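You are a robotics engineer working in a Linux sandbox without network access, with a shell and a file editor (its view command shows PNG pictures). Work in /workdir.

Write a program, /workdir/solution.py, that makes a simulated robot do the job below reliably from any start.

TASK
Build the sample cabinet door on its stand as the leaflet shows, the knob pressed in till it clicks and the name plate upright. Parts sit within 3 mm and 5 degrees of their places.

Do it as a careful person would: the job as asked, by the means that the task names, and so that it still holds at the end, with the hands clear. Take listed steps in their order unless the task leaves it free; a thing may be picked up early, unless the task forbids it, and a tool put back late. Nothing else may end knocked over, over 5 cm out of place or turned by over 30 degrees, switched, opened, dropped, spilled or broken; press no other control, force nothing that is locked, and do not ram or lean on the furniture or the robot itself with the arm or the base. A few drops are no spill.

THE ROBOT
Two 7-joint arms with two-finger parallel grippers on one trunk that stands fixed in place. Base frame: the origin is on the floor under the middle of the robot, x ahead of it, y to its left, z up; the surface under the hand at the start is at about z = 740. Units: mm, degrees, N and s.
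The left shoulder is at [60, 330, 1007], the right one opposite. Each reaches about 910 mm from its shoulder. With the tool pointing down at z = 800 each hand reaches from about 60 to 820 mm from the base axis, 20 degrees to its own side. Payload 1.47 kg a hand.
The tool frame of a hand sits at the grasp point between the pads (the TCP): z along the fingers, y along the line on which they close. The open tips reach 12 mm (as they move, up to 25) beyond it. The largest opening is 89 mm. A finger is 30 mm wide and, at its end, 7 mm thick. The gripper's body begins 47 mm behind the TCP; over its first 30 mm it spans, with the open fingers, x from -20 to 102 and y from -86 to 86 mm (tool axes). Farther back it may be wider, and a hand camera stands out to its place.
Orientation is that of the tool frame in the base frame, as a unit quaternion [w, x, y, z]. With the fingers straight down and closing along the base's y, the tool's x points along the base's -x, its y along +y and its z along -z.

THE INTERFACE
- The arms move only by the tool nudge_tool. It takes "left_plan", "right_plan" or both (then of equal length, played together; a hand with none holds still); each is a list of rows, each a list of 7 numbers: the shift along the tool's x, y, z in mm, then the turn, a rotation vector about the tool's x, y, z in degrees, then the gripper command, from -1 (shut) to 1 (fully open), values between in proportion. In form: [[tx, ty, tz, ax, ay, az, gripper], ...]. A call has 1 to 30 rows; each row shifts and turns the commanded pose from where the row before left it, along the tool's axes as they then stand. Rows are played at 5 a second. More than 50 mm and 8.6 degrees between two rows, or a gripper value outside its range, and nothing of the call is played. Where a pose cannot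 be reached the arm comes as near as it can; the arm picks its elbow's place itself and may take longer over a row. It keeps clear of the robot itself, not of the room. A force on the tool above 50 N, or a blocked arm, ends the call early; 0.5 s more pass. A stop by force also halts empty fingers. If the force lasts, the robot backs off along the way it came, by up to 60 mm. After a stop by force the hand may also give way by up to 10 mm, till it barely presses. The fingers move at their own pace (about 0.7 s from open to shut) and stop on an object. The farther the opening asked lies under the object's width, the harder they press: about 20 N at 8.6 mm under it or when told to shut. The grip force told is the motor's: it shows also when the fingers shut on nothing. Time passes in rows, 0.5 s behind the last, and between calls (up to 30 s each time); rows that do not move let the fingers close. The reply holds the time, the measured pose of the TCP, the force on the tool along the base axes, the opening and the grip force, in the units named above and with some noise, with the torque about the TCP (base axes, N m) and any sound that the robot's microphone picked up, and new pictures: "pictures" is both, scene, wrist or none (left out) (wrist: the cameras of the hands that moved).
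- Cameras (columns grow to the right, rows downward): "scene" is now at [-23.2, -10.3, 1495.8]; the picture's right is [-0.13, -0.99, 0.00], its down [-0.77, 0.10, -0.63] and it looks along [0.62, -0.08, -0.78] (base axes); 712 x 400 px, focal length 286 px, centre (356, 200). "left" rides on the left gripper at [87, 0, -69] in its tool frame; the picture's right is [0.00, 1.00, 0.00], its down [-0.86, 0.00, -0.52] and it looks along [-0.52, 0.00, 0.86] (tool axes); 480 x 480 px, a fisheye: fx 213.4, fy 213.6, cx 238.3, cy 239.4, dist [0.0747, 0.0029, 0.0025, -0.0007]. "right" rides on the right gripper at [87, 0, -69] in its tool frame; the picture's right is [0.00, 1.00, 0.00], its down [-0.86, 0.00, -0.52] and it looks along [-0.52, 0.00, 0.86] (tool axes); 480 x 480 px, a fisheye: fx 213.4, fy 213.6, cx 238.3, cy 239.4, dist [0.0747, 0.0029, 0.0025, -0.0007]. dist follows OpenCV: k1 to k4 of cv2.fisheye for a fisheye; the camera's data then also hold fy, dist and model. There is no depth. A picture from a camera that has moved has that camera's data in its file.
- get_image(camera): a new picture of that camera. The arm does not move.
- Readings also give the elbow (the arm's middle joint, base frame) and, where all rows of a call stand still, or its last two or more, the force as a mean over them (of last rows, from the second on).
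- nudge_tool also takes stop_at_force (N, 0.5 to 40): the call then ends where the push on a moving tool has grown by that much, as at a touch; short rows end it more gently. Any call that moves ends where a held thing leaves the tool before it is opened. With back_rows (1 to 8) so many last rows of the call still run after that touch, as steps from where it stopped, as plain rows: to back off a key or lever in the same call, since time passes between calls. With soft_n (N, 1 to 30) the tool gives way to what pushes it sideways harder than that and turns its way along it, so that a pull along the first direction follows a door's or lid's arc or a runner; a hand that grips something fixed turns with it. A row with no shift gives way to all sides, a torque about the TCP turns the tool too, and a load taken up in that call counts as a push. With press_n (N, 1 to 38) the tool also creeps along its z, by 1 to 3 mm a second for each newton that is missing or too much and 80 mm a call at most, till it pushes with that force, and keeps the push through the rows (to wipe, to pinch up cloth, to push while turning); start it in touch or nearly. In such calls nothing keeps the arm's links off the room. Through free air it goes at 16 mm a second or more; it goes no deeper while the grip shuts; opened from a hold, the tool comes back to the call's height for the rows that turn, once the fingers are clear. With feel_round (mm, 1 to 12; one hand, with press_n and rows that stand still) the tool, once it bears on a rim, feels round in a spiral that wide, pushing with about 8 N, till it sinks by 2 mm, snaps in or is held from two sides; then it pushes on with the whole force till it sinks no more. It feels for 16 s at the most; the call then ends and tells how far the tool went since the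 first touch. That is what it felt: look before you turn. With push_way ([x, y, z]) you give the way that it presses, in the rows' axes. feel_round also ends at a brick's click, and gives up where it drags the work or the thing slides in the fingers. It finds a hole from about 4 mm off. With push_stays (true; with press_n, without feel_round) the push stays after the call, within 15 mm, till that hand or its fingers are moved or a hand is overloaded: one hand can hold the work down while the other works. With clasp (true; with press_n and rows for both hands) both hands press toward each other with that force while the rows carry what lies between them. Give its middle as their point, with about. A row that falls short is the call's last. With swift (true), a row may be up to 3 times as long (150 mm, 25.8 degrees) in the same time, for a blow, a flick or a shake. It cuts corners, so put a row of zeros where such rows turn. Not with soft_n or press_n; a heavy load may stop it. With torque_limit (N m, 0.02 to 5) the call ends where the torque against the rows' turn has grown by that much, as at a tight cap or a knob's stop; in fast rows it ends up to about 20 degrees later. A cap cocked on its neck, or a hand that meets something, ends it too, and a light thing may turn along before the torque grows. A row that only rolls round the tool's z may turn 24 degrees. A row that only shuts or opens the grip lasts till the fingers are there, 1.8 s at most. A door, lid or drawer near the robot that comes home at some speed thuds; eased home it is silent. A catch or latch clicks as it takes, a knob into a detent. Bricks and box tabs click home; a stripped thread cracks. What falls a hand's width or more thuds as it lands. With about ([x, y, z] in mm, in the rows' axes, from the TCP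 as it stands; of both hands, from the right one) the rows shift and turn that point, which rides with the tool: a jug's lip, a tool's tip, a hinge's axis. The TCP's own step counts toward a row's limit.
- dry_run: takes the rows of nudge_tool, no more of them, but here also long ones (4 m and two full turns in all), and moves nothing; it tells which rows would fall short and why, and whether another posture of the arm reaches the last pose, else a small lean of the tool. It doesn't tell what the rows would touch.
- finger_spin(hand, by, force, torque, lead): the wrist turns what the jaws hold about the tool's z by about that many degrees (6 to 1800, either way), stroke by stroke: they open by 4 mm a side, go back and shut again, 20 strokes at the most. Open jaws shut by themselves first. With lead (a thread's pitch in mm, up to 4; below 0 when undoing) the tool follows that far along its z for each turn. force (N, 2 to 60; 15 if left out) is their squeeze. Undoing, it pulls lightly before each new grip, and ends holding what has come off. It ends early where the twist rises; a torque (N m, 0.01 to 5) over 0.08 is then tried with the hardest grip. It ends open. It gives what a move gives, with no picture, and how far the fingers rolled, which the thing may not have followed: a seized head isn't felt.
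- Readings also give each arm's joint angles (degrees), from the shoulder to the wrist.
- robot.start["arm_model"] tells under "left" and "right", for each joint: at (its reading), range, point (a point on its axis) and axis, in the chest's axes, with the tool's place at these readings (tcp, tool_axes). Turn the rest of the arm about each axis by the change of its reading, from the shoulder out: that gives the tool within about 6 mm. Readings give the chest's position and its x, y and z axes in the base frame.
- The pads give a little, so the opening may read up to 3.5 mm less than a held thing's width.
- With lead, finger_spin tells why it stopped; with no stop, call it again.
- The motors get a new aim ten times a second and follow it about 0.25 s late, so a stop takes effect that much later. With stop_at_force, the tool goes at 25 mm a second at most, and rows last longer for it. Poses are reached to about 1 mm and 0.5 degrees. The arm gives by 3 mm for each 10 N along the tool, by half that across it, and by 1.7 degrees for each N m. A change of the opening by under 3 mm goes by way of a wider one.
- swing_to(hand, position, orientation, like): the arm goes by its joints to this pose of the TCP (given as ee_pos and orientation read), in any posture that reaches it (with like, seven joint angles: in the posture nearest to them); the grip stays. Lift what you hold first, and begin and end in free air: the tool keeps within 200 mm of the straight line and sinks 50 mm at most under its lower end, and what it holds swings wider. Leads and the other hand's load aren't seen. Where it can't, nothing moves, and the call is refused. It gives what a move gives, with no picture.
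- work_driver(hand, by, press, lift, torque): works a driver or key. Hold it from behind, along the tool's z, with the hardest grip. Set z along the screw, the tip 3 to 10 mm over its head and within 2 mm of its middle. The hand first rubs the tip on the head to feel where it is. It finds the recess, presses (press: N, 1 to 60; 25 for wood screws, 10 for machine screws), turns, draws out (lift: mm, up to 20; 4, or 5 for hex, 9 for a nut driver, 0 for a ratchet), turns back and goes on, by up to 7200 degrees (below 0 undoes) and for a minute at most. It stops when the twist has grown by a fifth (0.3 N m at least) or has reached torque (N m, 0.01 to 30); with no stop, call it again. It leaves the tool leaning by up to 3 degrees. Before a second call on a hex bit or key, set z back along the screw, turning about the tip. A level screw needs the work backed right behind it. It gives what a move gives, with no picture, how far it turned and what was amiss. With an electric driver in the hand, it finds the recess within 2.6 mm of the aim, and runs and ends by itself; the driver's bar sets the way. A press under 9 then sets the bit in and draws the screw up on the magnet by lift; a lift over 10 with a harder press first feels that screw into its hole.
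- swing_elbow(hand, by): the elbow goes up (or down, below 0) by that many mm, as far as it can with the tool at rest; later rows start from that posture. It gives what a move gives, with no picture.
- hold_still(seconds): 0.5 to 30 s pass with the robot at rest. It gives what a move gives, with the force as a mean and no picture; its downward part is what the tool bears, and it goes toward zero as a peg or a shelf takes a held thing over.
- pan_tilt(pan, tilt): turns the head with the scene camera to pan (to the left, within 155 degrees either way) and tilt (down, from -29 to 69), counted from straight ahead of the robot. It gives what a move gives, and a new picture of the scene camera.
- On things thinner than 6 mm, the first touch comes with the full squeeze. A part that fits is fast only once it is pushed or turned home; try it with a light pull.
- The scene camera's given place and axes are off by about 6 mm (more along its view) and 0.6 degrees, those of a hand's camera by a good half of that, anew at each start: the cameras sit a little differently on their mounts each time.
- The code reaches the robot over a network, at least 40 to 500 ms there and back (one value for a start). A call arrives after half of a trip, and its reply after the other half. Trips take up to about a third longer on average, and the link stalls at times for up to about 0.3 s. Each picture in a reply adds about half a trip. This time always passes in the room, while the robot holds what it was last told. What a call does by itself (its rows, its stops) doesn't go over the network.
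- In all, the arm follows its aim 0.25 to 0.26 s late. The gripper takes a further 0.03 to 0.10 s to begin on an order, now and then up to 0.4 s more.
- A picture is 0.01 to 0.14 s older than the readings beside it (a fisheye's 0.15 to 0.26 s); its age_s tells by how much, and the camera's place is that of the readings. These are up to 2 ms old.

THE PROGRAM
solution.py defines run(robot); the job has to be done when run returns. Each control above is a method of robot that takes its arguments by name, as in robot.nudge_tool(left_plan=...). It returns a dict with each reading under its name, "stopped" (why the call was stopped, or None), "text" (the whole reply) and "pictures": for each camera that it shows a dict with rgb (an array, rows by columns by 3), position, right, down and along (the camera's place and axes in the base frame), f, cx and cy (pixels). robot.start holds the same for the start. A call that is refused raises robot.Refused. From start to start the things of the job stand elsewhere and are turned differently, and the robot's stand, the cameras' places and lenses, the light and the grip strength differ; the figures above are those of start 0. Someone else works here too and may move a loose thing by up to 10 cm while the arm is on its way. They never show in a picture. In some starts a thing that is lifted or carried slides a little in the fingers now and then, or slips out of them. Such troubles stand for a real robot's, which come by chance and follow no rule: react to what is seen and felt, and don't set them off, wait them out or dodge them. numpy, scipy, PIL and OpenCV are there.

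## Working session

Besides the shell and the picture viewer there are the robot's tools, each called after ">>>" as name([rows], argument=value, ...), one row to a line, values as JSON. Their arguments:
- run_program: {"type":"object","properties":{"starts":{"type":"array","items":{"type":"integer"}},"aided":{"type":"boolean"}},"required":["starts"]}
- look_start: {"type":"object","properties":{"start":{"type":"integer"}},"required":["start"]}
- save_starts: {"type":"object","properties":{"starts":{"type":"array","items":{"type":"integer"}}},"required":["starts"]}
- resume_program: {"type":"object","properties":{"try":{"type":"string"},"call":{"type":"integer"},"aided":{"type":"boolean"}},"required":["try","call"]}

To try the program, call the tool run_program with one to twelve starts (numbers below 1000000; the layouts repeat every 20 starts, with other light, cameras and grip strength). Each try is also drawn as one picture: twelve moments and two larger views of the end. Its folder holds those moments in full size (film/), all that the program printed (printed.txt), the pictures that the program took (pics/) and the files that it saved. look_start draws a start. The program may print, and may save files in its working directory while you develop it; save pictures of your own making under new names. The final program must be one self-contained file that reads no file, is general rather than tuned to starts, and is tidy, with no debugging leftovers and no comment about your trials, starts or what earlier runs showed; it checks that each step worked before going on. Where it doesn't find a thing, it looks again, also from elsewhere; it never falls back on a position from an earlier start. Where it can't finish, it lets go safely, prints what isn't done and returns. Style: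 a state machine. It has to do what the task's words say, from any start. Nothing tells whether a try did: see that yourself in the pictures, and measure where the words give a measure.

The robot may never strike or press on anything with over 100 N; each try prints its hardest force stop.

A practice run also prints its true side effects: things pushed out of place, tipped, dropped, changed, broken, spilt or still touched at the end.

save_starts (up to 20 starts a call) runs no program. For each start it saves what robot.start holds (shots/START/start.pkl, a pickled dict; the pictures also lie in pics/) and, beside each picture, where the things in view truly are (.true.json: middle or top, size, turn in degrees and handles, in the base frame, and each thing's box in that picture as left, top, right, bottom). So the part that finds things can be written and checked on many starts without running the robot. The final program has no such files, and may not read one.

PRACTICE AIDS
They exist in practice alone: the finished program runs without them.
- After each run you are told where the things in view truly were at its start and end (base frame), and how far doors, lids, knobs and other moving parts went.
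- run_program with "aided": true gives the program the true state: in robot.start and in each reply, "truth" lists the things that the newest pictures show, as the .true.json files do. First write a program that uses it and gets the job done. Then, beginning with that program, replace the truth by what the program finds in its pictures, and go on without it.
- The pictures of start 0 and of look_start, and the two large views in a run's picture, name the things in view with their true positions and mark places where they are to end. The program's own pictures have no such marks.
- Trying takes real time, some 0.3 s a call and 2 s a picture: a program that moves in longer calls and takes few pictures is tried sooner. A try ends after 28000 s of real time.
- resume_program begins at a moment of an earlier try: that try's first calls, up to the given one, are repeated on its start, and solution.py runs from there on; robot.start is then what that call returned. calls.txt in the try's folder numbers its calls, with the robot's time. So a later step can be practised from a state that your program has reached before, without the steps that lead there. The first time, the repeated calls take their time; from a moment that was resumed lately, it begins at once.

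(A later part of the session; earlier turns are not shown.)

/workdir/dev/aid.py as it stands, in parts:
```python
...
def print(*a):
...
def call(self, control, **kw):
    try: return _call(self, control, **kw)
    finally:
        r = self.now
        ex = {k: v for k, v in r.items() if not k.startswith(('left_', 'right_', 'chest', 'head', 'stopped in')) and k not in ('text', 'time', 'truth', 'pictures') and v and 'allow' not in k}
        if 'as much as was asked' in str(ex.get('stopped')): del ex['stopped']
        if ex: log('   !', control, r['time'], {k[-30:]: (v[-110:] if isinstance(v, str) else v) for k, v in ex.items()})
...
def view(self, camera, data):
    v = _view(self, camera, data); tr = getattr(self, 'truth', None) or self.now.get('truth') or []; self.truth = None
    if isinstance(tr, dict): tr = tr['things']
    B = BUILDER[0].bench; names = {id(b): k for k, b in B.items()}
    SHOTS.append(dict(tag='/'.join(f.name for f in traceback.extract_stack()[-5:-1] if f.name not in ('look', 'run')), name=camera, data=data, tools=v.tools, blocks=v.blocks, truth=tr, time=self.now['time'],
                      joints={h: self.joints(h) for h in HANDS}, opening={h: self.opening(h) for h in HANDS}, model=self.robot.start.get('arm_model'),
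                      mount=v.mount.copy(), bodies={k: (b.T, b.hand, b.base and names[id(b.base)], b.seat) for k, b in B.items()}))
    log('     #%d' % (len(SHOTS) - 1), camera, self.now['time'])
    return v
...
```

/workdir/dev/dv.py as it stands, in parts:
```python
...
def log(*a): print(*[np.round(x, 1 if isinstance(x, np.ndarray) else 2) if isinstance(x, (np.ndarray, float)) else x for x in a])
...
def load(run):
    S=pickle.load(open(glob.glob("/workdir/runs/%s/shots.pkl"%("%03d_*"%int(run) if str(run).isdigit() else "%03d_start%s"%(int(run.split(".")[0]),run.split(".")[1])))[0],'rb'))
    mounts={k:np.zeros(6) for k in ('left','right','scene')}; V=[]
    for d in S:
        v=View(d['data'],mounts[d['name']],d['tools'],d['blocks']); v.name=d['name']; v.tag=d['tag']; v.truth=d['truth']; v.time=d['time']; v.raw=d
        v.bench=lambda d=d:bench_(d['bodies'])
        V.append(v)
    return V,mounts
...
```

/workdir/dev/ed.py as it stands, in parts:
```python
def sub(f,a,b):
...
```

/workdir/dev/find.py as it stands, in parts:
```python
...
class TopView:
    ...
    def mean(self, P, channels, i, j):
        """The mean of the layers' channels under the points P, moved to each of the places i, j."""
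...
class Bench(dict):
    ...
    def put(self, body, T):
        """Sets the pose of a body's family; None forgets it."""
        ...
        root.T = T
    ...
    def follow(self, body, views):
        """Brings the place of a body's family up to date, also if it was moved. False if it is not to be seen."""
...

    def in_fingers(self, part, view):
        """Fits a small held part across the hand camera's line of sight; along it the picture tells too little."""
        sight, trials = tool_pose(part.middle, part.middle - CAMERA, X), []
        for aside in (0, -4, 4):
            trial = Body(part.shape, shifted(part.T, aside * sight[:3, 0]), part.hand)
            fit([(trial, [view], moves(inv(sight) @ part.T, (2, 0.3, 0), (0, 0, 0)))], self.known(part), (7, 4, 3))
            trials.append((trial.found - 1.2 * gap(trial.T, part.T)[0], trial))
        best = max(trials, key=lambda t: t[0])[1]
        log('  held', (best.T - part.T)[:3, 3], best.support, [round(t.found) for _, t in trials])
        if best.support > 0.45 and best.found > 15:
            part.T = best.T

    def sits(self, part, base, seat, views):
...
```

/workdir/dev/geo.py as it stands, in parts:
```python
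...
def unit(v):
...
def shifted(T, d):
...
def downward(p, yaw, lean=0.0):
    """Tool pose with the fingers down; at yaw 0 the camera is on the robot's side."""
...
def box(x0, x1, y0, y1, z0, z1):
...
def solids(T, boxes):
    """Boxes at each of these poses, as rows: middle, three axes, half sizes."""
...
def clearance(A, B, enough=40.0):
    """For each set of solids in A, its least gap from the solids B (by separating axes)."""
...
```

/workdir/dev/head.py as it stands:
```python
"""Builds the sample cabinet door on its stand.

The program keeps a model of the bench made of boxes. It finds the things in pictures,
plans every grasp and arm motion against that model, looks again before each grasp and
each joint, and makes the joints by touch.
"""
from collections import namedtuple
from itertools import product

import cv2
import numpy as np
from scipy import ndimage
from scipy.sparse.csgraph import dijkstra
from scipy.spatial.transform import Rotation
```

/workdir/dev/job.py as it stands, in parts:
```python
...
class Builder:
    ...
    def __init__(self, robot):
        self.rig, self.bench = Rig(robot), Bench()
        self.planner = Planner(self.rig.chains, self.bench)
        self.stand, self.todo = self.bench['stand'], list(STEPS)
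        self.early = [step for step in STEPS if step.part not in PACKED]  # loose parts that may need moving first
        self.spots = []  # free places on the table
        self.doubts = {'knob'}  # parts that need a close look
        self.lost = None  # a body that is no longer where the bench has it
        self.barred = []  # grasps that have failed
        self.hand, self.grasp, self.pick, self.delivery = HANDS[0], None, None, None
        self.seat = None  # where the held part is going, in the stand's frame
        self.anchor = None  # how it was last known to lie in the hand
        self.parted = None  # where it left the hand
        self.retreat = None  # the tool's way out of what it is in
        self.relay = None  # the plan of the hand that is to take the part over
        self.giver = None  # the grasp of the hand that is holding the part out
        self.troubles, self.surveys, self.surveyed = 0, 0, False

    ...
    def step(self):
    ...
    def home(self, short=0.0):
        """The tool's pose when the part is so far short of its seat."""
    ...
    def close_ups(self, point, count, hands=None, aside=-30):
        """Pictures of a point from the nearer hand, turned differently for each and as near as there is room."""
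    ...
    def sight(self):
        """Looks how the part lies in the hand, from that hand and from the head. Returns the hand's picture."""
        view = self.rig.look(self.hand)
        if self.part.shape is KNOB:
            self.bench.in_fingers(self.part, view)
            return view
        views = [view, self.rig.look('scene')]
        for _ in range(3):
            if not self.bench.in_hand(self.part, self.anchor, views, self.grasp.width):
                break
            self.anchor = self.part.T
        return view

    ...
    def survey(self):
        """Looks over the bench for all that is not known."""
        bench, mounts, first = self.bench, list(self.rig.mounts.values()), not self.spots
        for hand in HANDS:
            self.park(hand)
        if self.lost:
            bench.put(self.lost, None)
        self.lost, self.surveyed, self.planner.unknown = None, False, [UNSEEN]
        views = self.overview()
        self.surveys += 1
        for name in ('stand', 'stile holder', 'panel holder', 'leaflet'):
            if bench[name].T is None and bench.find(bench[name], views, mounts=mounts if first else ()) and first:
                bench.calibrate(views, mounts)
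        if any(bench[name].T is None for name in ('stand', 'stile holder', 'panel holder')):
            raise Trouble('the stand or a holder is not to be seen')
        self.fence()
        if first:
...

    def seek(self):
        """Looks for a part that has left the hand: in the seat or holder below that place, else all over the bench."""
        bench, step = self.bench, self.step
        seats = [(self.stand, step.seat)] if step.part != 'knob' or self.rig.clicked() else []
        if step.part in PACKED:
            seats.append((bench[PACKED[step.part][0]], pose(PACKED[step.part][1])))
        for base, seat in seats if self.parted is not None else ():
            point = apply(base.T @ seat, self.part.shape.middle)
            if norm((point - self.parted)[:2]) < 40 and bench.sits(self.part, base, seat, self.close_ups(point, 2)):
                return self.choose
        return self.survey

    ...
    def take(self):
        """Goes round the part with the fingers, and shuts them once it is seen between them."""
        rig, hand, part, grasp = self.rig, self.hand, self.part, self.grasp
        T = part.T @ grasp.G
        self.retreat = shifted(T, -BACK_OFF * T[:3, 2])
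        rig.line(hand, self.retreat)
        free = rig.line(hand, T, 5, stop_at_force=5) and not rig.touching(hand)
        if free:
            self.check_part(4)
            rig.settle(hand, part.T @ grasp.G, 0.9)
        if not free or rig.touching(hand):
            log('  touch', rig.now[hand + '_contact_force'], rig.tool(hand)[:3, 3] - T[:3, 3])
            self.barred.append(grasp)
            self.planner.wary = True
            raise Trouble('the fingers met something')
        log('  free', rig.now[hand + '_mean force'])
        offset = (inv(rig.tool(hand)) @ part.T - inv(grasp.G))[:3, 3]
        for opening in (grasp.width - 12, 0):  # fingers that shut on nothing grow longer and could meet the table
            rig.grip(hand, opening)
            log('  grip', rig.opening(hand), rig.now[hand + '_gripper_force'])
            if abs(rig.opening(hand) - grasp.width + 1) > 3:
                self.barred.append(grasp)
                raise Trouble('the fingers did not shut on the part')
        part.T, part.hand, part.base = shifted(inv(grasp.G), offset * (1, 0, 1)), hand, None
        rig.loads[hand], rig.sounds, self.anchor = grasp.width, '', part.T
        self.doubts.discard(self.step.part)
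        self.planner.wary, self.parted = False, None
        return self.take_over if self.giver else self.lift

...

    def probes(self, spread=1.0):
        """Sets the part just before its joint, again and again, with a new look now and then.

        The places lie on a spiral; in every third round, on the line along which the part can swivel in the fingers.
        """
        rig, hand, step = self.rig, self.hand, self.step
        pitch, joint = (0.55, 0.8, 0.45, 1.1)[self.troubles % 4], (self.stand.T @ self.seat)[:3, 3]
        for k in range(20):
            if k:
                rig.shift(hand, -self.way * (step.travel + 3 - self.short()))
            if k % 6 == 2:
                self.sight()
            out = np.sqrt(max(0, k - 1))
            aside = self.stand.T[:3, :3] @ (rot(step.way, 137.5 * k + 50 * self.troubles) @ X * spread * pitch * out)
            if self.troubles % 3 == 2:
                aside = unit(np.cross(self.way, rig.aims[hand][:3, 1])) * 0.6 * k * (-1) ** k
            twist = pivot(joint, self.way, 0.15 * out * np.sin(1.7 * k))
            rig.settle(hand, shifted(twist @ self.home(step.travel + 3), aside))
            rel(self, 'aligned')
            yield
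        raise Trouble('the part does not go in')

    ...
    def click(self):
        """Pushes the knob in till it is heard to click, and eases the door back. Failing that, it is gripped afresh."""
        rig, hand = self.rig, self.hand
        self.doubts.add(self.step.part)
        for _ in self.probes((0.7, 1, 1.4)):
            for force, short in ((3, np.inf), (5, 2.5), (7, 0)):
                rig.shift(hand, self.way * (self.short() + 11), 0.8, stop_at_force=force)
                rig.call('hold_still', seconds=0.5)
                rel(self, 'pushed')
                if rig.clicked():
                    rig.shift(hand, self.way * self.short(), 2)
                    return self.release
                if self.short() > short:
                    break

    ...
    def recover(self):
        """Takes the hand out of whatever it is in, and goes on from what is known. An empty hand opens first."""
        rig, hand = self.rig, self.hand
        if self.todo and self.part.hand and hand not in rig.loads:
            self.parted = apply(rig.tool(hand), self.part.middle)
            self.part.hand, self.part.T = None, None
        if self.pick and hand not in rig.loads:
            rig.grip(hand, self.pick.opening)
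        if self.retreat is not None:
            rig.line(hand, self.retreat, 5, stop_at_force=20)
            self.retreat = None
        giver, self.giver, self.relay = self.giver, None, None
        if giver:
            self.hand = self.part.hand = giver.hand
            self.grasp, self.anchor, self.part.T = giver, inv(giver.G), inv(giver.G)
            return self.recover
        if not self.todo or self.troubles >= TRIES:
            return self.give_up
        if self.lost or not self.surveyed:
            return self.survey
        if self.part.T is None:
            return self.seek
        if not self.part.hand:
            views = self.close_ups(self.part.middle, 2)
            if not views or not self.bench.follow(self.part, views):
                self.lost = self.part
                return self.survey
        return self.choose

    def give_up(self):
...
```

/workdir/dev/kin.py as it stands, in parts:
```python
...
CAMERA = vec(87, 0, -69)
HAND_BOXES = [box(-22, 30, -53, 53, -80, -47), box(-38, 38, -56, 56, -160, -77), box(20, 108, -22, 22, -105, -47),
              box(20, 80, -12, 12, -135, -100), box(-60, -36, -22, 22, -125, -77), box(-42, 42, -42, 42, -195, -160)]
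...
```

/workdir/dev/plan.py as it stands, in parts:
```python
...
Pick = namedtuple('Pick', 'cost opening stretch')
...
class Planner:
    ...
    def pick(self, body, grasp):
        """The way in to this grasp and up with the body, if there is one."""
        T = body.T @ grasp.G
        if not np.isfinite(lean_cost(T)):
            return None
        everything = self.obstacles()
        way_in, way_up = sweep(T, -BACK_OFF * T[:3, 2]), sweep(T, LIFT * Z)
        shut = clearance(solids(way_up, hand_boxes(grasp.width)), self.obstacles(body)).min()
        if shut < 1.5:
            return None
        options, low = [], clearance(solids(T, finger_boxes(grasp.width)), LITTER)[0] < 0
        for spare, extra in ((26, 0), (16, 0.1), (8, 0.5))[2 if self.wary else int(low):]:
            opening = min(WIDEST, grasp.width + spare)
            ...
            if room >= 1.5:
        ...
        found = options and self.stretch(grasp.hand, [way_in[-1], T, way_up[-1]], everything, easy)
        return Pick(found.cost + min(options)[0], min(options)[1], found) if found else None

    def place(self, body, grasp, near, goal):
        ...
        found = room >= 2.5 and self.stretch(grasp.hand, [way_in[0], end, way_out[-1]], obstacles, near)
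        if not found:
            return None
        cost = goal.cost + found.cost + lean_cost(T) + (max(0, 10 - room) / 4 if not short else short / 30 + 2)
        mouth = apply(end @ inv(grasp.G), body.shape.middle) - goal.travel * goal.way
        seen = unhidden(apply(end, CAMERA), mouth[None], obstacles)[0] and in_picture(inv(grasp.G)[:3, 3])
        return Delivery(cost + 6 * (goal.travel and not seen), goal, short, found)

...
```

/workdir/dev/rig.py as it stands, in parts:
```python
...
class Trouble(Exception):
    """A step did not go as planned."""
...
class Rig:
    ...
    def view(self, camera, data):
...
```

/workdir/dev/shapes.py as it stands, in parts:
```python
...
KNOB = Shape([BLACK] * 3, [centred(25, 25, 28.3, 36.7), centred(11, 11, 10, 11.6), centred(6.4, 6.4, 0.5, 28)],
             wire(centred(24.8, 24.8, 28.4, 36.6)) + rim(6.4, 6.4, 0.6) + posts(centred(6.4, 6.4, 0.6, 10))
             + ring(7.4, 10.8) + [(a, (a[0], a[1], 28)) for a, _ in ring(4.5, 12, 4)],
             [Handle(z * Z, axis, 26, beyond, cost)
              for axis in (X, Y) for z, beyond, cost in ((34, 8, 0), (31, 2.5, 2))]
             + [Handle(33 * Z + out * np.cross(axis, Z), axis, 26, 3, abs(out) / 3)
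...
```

```bash
cd /workdir/dev; mkdir -p old/v039; cp head.py geo.py shapes.py kin.py plan.py vision.py find.py rig.py job.py old/v039/; python3 - <<'E'
from ed import sub
J='job.py'
sub(J,'''        if not self.part.hand:
            views = self.close_ups(self.part.middle, 2)
            if not views or not self.bench.follow(self.part, views):
                self.lost = self.part
                return self.survey
        return self.choose
''','''        return self.choose if self.part.hand else self.trace
''')
sub(J,'''    def seek(self):
''','''    def trace(self):
        """Looks for a part that a hand has failed to take. It may have been moved, or have fallen over."""
        part = self.part
        if part.shape is KNOB:
            return self.examine
        views = self.close_ups(part.middle, 2) if part.base or self.troubles % 4 else []
        if views and self.bench.follow(part, views):
            return self.choose
        self.lost = part
        return self.survey

    def seek(self):
''')
sub(J,'''        if self.lost:
            bench.put(self.lost, None)
''','''        if self.lost:
            self.parted = self.lost.middle if self.lost is self.part else self.parted
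            bench.put(self.lost, None)
''')
sub(J,"  # where it left the hand","  # where it left the hand or was last seen")
sub(J,'''                self.barred.append(grasp)
                raise Trouble('the fingers did not shut on the part')''','''                self.barred.append(grasp)
                self.lost = None if part.base or self.giver else part
                raise Trouble('the fingers did not shut on the part')''')
sub(J,'''        if self.part.shape is KNOB:
            self.bench.in_fingers(self.part, view)
            return view
''','''        if self.part.shape is KNOB:
            if self.bench.in_fingers(self.part, self.anchor, view):
                self.anchor = self.part.T
            return view
''')
sub(J,'''    def probes(self, spread=1.0):''','''    def probes(self, spread=1.0, sag=0.0):''')
sub(J,'''on the line along which the part can swivel in the fingers.
''','''on the line along which the part can swivel in the fingers.
        For a part that tends to sag they lie that much higher, and rise further as the search goes on.
''')
sub(J,"shifted(twist @ self.home(step.travel + 3), aside))","shifted(twist @ self.home(step.travel + 3), aside + sag * (1 + k / 6) * Z))")
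sub(J,"self.probes((0.7, 1, 1.4))","self.probes((0.7, 1, 1.8), sag=0.5)")
F='find.py'
sub(F,'''    def in_fingers(self, part, view):
        """Fits a small held part across the hand camera's line of sight; along it the picture tells too little."""
''','''    def in_fingers(self, part, anchor, view):
        """The same for a small part. The picture tells its place across the line of sight; a slide goes downward."""
''')
sub(F,'''        if best.support > 0.45 and best.found > 15:
            part.T = best.T
''','''        if best.support < 0.45 or best.found < 15:
            return False
        down = unit(-view.tools[part.hand][2, :3] * (1, 0, 1))
        aside, share = (best.T - anchor)[:3, 3] @ sight[:3, 0], down @ sight[:3, 0]
        slid = abs(share) > 0.45 and aside * np.sign(share) > 2.2
        part.T = shifted(anchor, down * aside / share) if slid else best.T
        log('  sag', aside, share, 'SLID' * int(slid))
        return slid
''')
P='plan.py'
sub(P,'''        return Pick(found.cost + min(options)[0], min(options)[1], found) if found else None
''','''        if not found:
            return None
        cramped = 20 - clearance(solids(way_in, WRIST), everything[1:], 20.0).min()
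        return Pick(found.cost + min(options)[0] + cramped / 6, min(options)[1], found)
''')
sub('kin.py','''HAND_BOXES = [box(-22, 30, -53, 53, -80, -47), box(-38, 38, -56, 56, -160, -77), box(20, 108, -22, 22, -105, -47),''','''WRIST = box(-38, 38, -56, 56, -160, -77)
HAND_BOXES = [box(-22, 30, -53, 53, -80, -47), WRIST, box(20, 108, -22, 22, -105, -47),''')
sub('aid.py',"name=camera, data=data,","name=camera, data={**data, 'rgb': cv2.imencode('.jpg', data['rgb'], [cv2.IMWRITE_JPEG_QUALITY, 97, cv2.IMWRITE_JPEG_SAMPLING_FACTOR, cv2.IMWRITE_JPEG_SAMPLING_FACTOR_444])[1]},")
sub('aid.py',"and 'allow' not in k}","and 'allow' not in k and 'so far' not in k}")
sub('dv.py',"    for d in S:\n","    for d in S:\n        if d['data']['rgb'].ndim<3: d['data']['rgb']=cv2.imdecode(d['data']['rgb'],1)\n")
E
python3 -c "
import cv2,pickle,numpy as np
d=pickle.load(open('/workdir/shots/2/start.pkl','rb'))['pictures']['left']['rgb']; print(d.dtype); e=cv2.imencode('.jpg', d, [cv2.IMWRITE_JPEG_QUALITY, 97, cv2.IMWRITE_JPEG_SAMPLING_FACTOR, cv2.IMWRITE_JPEG_SAMPLING_FACTOR_444])[1]; print(e.shape, np.abs(cv2.imdecode(e,1)*1.-d).mean())"
export OMP_NUM_THREADS=1 ONLY=stile,rail,panel,crown,knob,name; (timeout 570 python3 t2.py 15 18 0 1 3 4 5 7 8 9 > a.txt 2>&1 & timeout 570 python3 t2.py 19 13 14 16 17 10 11 12 2 6 > b.txt 2>&1; wait); cat a.txt b.txt | sed 's/([0-9]*s)//g'
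```

```text
uint8
(88139,) 0.6907436342592592
15 plain r19/45 12.1 l45/45 | drill l38/64 6.8 l30/30 | lower r19/35 9.9 l15/15 s95 | panel r6/32 3.1 l15/15 | upper r19/35 7.4 l15/15 | crown r45/61 5.1 l15/15 | knob l26/52 6.6 l30/60 | name  r70/89 12.3 l20/20
18 plain r19/45 5.2 l0/0 | drill r19/45 4.8 l0/0 | lower r19/27 14.5 l15/15 s99 | panel r6/32 3.5 l0/0 | upper r19/35 4.5 l0/0 | crown r45/61 4.7 l0/0 | knob r26/34 14.7 l60/30 | name  r70/89 7.3 l20/20
0 EARLY(19.0) NONE | plain l19/45 6.7 l30/30 | drill r19/45 7.5 l30/30 | lower r19/45 7.9 l0/0 s107 | panel r6/32 3.3 l0/0 | upper r19/45 2.5 l0/0 | crown r45/61 3.4 l0/0 | knob l26/42 19.0 l45/45 | name  r70/89 5.8 l20/20
1 plain l19/45 4.3 l0/0 | drill l19/45 2.3 l0/0 | lower r19/35 10.7 l15/15 s95 | panel r6/32 3.7 l15/15 | upper l19/45 4.2 l0/0 | crown l45/61 5.9 l0/0 | knob r26/52 11.9 l60/30 | name  r70/89 9.2 l20/20
3 plain l19/45 5.2 l30/30 | drill r19/45 7.3 l30/30 | lower r19/45 8.8 l0/0 s107 | panel r6/32 1.2 l0/0 | upper r19/45 1.2 l0/0 | crown r45/61 3.5 l0/0 | knob r26/52 12.1 l30/60 | name  r70/89 6.6 l20/20
4 plain r19/45 6.6 l30/30 | drill r19/45 6.6 l30/30 | lower r19/35 10.4 l15/15 s95 | panel r6/32 1.6 l0/0 | upper r19/45 1.6 l0/0 | crown r45/61 3.7 l0/0 | knob r26/42 10.4 l30/60 | name  r70/89 6.1 l20/20
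5 plain r19/45 6.4 l30/30 | drill l19/45 4.3 l15/15 | lower r19/45 8.4 l0/0 s107 | panel r6/32 1.6 l0/0 | upper r19/45 1.5 l0/0 | crown r45/61 3.2 l0/0 | knob l26/52 14.8 l45/90 | name  r70/89 9.8 l20/20
7 EARLY(16.4) NONE | plain r19/45 10.1 l30/30 | drill l19/45 5.2 l0/0 | lower l19/35 11.8 l15/15 s95 | panel r6/32 1.9 l0/0 | upper r19/45 2.1 l0/0 | crown r45/61 3.3 l0/0 | knob l26/52 16.4 l60/90 | name  r70/89 12.5 l20/20
8 EARLY(18.1) r26/52 20.5 l0/0 | plain l19/45 2.3 l0/0 | drill l19/45 5.7 l30/30 | lower r19/35 9.2 l15/15 s95 | panel r6/32 2.9 l15/15 | upper r19/35 3.8 l15/15 | crown r45/61 4.3 l0/0 | knob l26/52 10.3 l45/45 | name  r70/89 6.5 l20/20
9 EARLY(None) r26/52 22.4 l15/58 s7 | plain r19/45 7.5 l15/15 | drill r19/45 8.0 l15/15 | lower r19/45 9.0 l0/0 s107 | panel r6/32 4.5 l0/0 | upper r19/45 4.0 l0/0 | crown r45/61 4.7 l0/0 | knob r26/42 11.2 l2/15 | name  r70/89 11.2 l20/20
19 plain r19/45 5.0 l15/15 | drill l19/45 3.5 l15/15 | lower r19/45 7.6 l0/0 s107 | panel r6/32 1.5 l0/0 | upper r19/45 1.5 l0/0 | crown r45/61 3.5 l0/0 | knob l26/42 11.1 l2/15 | name  r70/89 9.4 l20/20
13 plain l19/45 4.4 l15/15 | drill r19/45 6.0 l30/30 | lower r19/45 8.4 l0/0 s107 | panel r6/32 1.5 l0/0 | upper r19/45 1.7 l0/0 | crown r45/61 4.3 l0/0 | knob r26/52 13.7 l30/60 | name  r70/89 8.5 l20/20
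14 EARLY(None) NONE | plain l19/45 4.2 l15/15 | drill l19/45 6.6 l30/30 | lower r19/35 9.5 l15/15 s95 | panel r6/32 3.8 l15/15 | upper r19/35 4.2 l15/15 | crown r45/61 5.3 l15/15 | knob NONE | name  r70/89 6.1 l20/20
16 EARLY(None) r26/52 15.8 l45/28 s3 | plain r19/45 6.2 l30/30 | drill r19/45 6.1 l30/30 | lower r19/45 7.9 l0/0 s107 | panel r6/32 1.7 l0/0 | upper r19/35 2.3 l0/0 | crown r45/61 2.5 l0/0 | knob r26/42 5.4 l13/30 | name  r70/89 5.1 l20/20
17 plain r19/45 5.6 l30/30 | drill r19/45 6.5 l30/30 | lower r19/45 7.6 l0/0 s107 | panel r6/32 2.1 l0/0 | upper r19/45 1.7 l0/0 | crown r45/61 2.8 l0/0 | knob r26/52 10.9 l30/60 | name  r70/89 5.5 l20/20
10 plain l19/45 3.9 l15/15 | drill r19/45 5.7 l30/30 | lower r19/45 7.1 l0/0 s107 | panel r6/32 1.6 l0/0 | upper r19/35 2.4 l0/0 | crown r45/61 2.9 l0/0 | knob r26/52 11.6 l30/60 | name  r70/89 5.6 l20/20
11 plain r19/45 6.3 l30/30 | drill r19/45 6.3 l30/30 | lower r19/35 8.8 l0/0 s107 | panel r6/32 1.5 l0/0 | upper r19/45 1.4 l0/0 | crown r45/61 3.0 l0/0 | knob r26/42 10.8 l2/15 | name  r70/89 5.5 l20/20
12 EARLY(None) l26/42 26.9 l0/68 s10 | plain r19/45 6.3 l30/30 | drill l19/45 5.5 l15/15 | lower r19/45 7.9 l0/0 s107 | panel r6/32 1.3 l0/0 | upper r19/45 1.3 l0/0 | crown r45/61 2.5 l0/0 | knob l26/42 13.2 l22/90 | name  r70/89 8.8 l20/20
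2 plain l19/45 3.7 l15/15 | drill l19/45 7.1 l30/30 | lower r19/45 8.2 l0/0 s107 | panel r6/32 1.8 l0/0 | upper r19/45 1.9 l0/0 | crown r45/61 3.7 l0/0 | knob l26/42 12.1 l30/60 | name  r70/89 6.3 l20/20
6 no stand
```

```bash
cd /workdir; ls dev; cat dev/mk.sh; wc -l dev/*.py | tail -60
```

```text
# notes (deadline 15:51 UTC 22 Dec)
Leaflet: 1 stand, 2 stiles (plain left, drilled right seen from front=slot side, grooves inward, hole near top), 3 lower rail groove up,
4 panel, 5 upper rail groove down, 6 crown, 7 knob from front (square peg), 8 name plate in slot in front.
Stand yaw truth -90 => slot toward robot; starts 5,7,9,12,19 reversed, 15 sideways. knob tilt 0 (on peg), 180 (start 12), 73 lying (11,14,19).
get_image reply has no readings. All 20 layouts were shown by save_starts (so no "new" layouts remain).
a.txt
aid.py
b.txt
base.py
cmp.py
dv.py
e1.py
e10.py
e11.py
e12.py
e2.py
e3.py
e4.py
e5.py
e6.py
e7.py
e8.py
e9.py
ed.py
find.py
geo.py
head.py
job.py
kin.py
kv.py
kw.py
kz.py
lay.py
lf.sh
lg.sh
mk.sh
old
plan.py
rig.py
rig0.py
sh.py
shapes.py
slip.py
st.sh
t1.py
t10.py
t11.py
t12.py
t13.py
t14.py
t15.py
t16.py
t17.py
t18.py
t19.py
t2.py
t20.py
t21.py
t22.py
t23.py
t24.py
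t25.py
t26.py
t27.py
t28.py
t29.py
t3.py
t30.py
t31.py
t32.py
t33.py
t34.py
t35.py
t36.py
t37.py
t4.py
t5.py
t6.py
t7.py
t8.py
t9.py
truth.py
view.py
vision.py
x1.py
x2.py
x3.py
x4.py
x4b.py
x5.py
cd /workdir/dev; cat head.py geo.py shapes.py kin.py plan.py vision.py find.py rig.py job.py > ../solution.py
if [ "$1" = final ]; then sed -i -E '/^ *(log|rel)\(/d; /#dev$/d' ../solution.py; else cat aid.py $@ >> ../solution.py; fi
python3 -m py_compile ../solution.py
    16 dev/head.py
   562 dev/job.py
   114 dev/kin.py
    12 dev/kv.py
    11 dev/kw.py
    10 dev/kz.py
    15 dev/lay.py
   287 dev/plan.py
   119 dev/rig.py
   104 dev/rig0.py
     8 dev/sh.py
   183 dev/shapes.py
    14 dev/slip.py
     7 dev/t1.py
     9 dev/t10.py
     9 dev/t11.py
     9 dev/t12.py
    20 dev/t13.py
    11 dev/t14.py
     9 dev/t15.py
    15 dev/t16.py
    16 dev/t17.py
    10 dev/t18.py
    14 dev/t19.py
    46 dev/t2.py
    10 dev/t20.py
    32 dev/t21.py
    11 dev/t22.py
    17 dev/t23.py
    17 dev/t24.py
    24 dev/t25.py
    17 dev/t26.py
    11 dev/t27.py
    10 dev/t28.py
    17 dev/t29.py
    15 dev/t3.py
     7 dev/t30.py
     8 dev/t31.py
    11 dev/t32.py
     8 dev/t33.py
    36 dev/t34.py
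    15 dev/t35.py
    17 dev/t36.py
    16 dev/t37.py
    10 dev/t4.py
    25 dev/t5.py
    10 dev/t6.py
    19 dev/t7.py
    14 dev/t8.py
    14 dev/t9.py
    21 dev/truth.py
    30 dev/view.py
   166 dev/vision.py
     3 dev/x1.py
    12 dev/x2.py
    16 dev/x3.py
    12 dev/x4.py
     6 dev/x4b.py
     1 dev/x5.py
  3252 total
```

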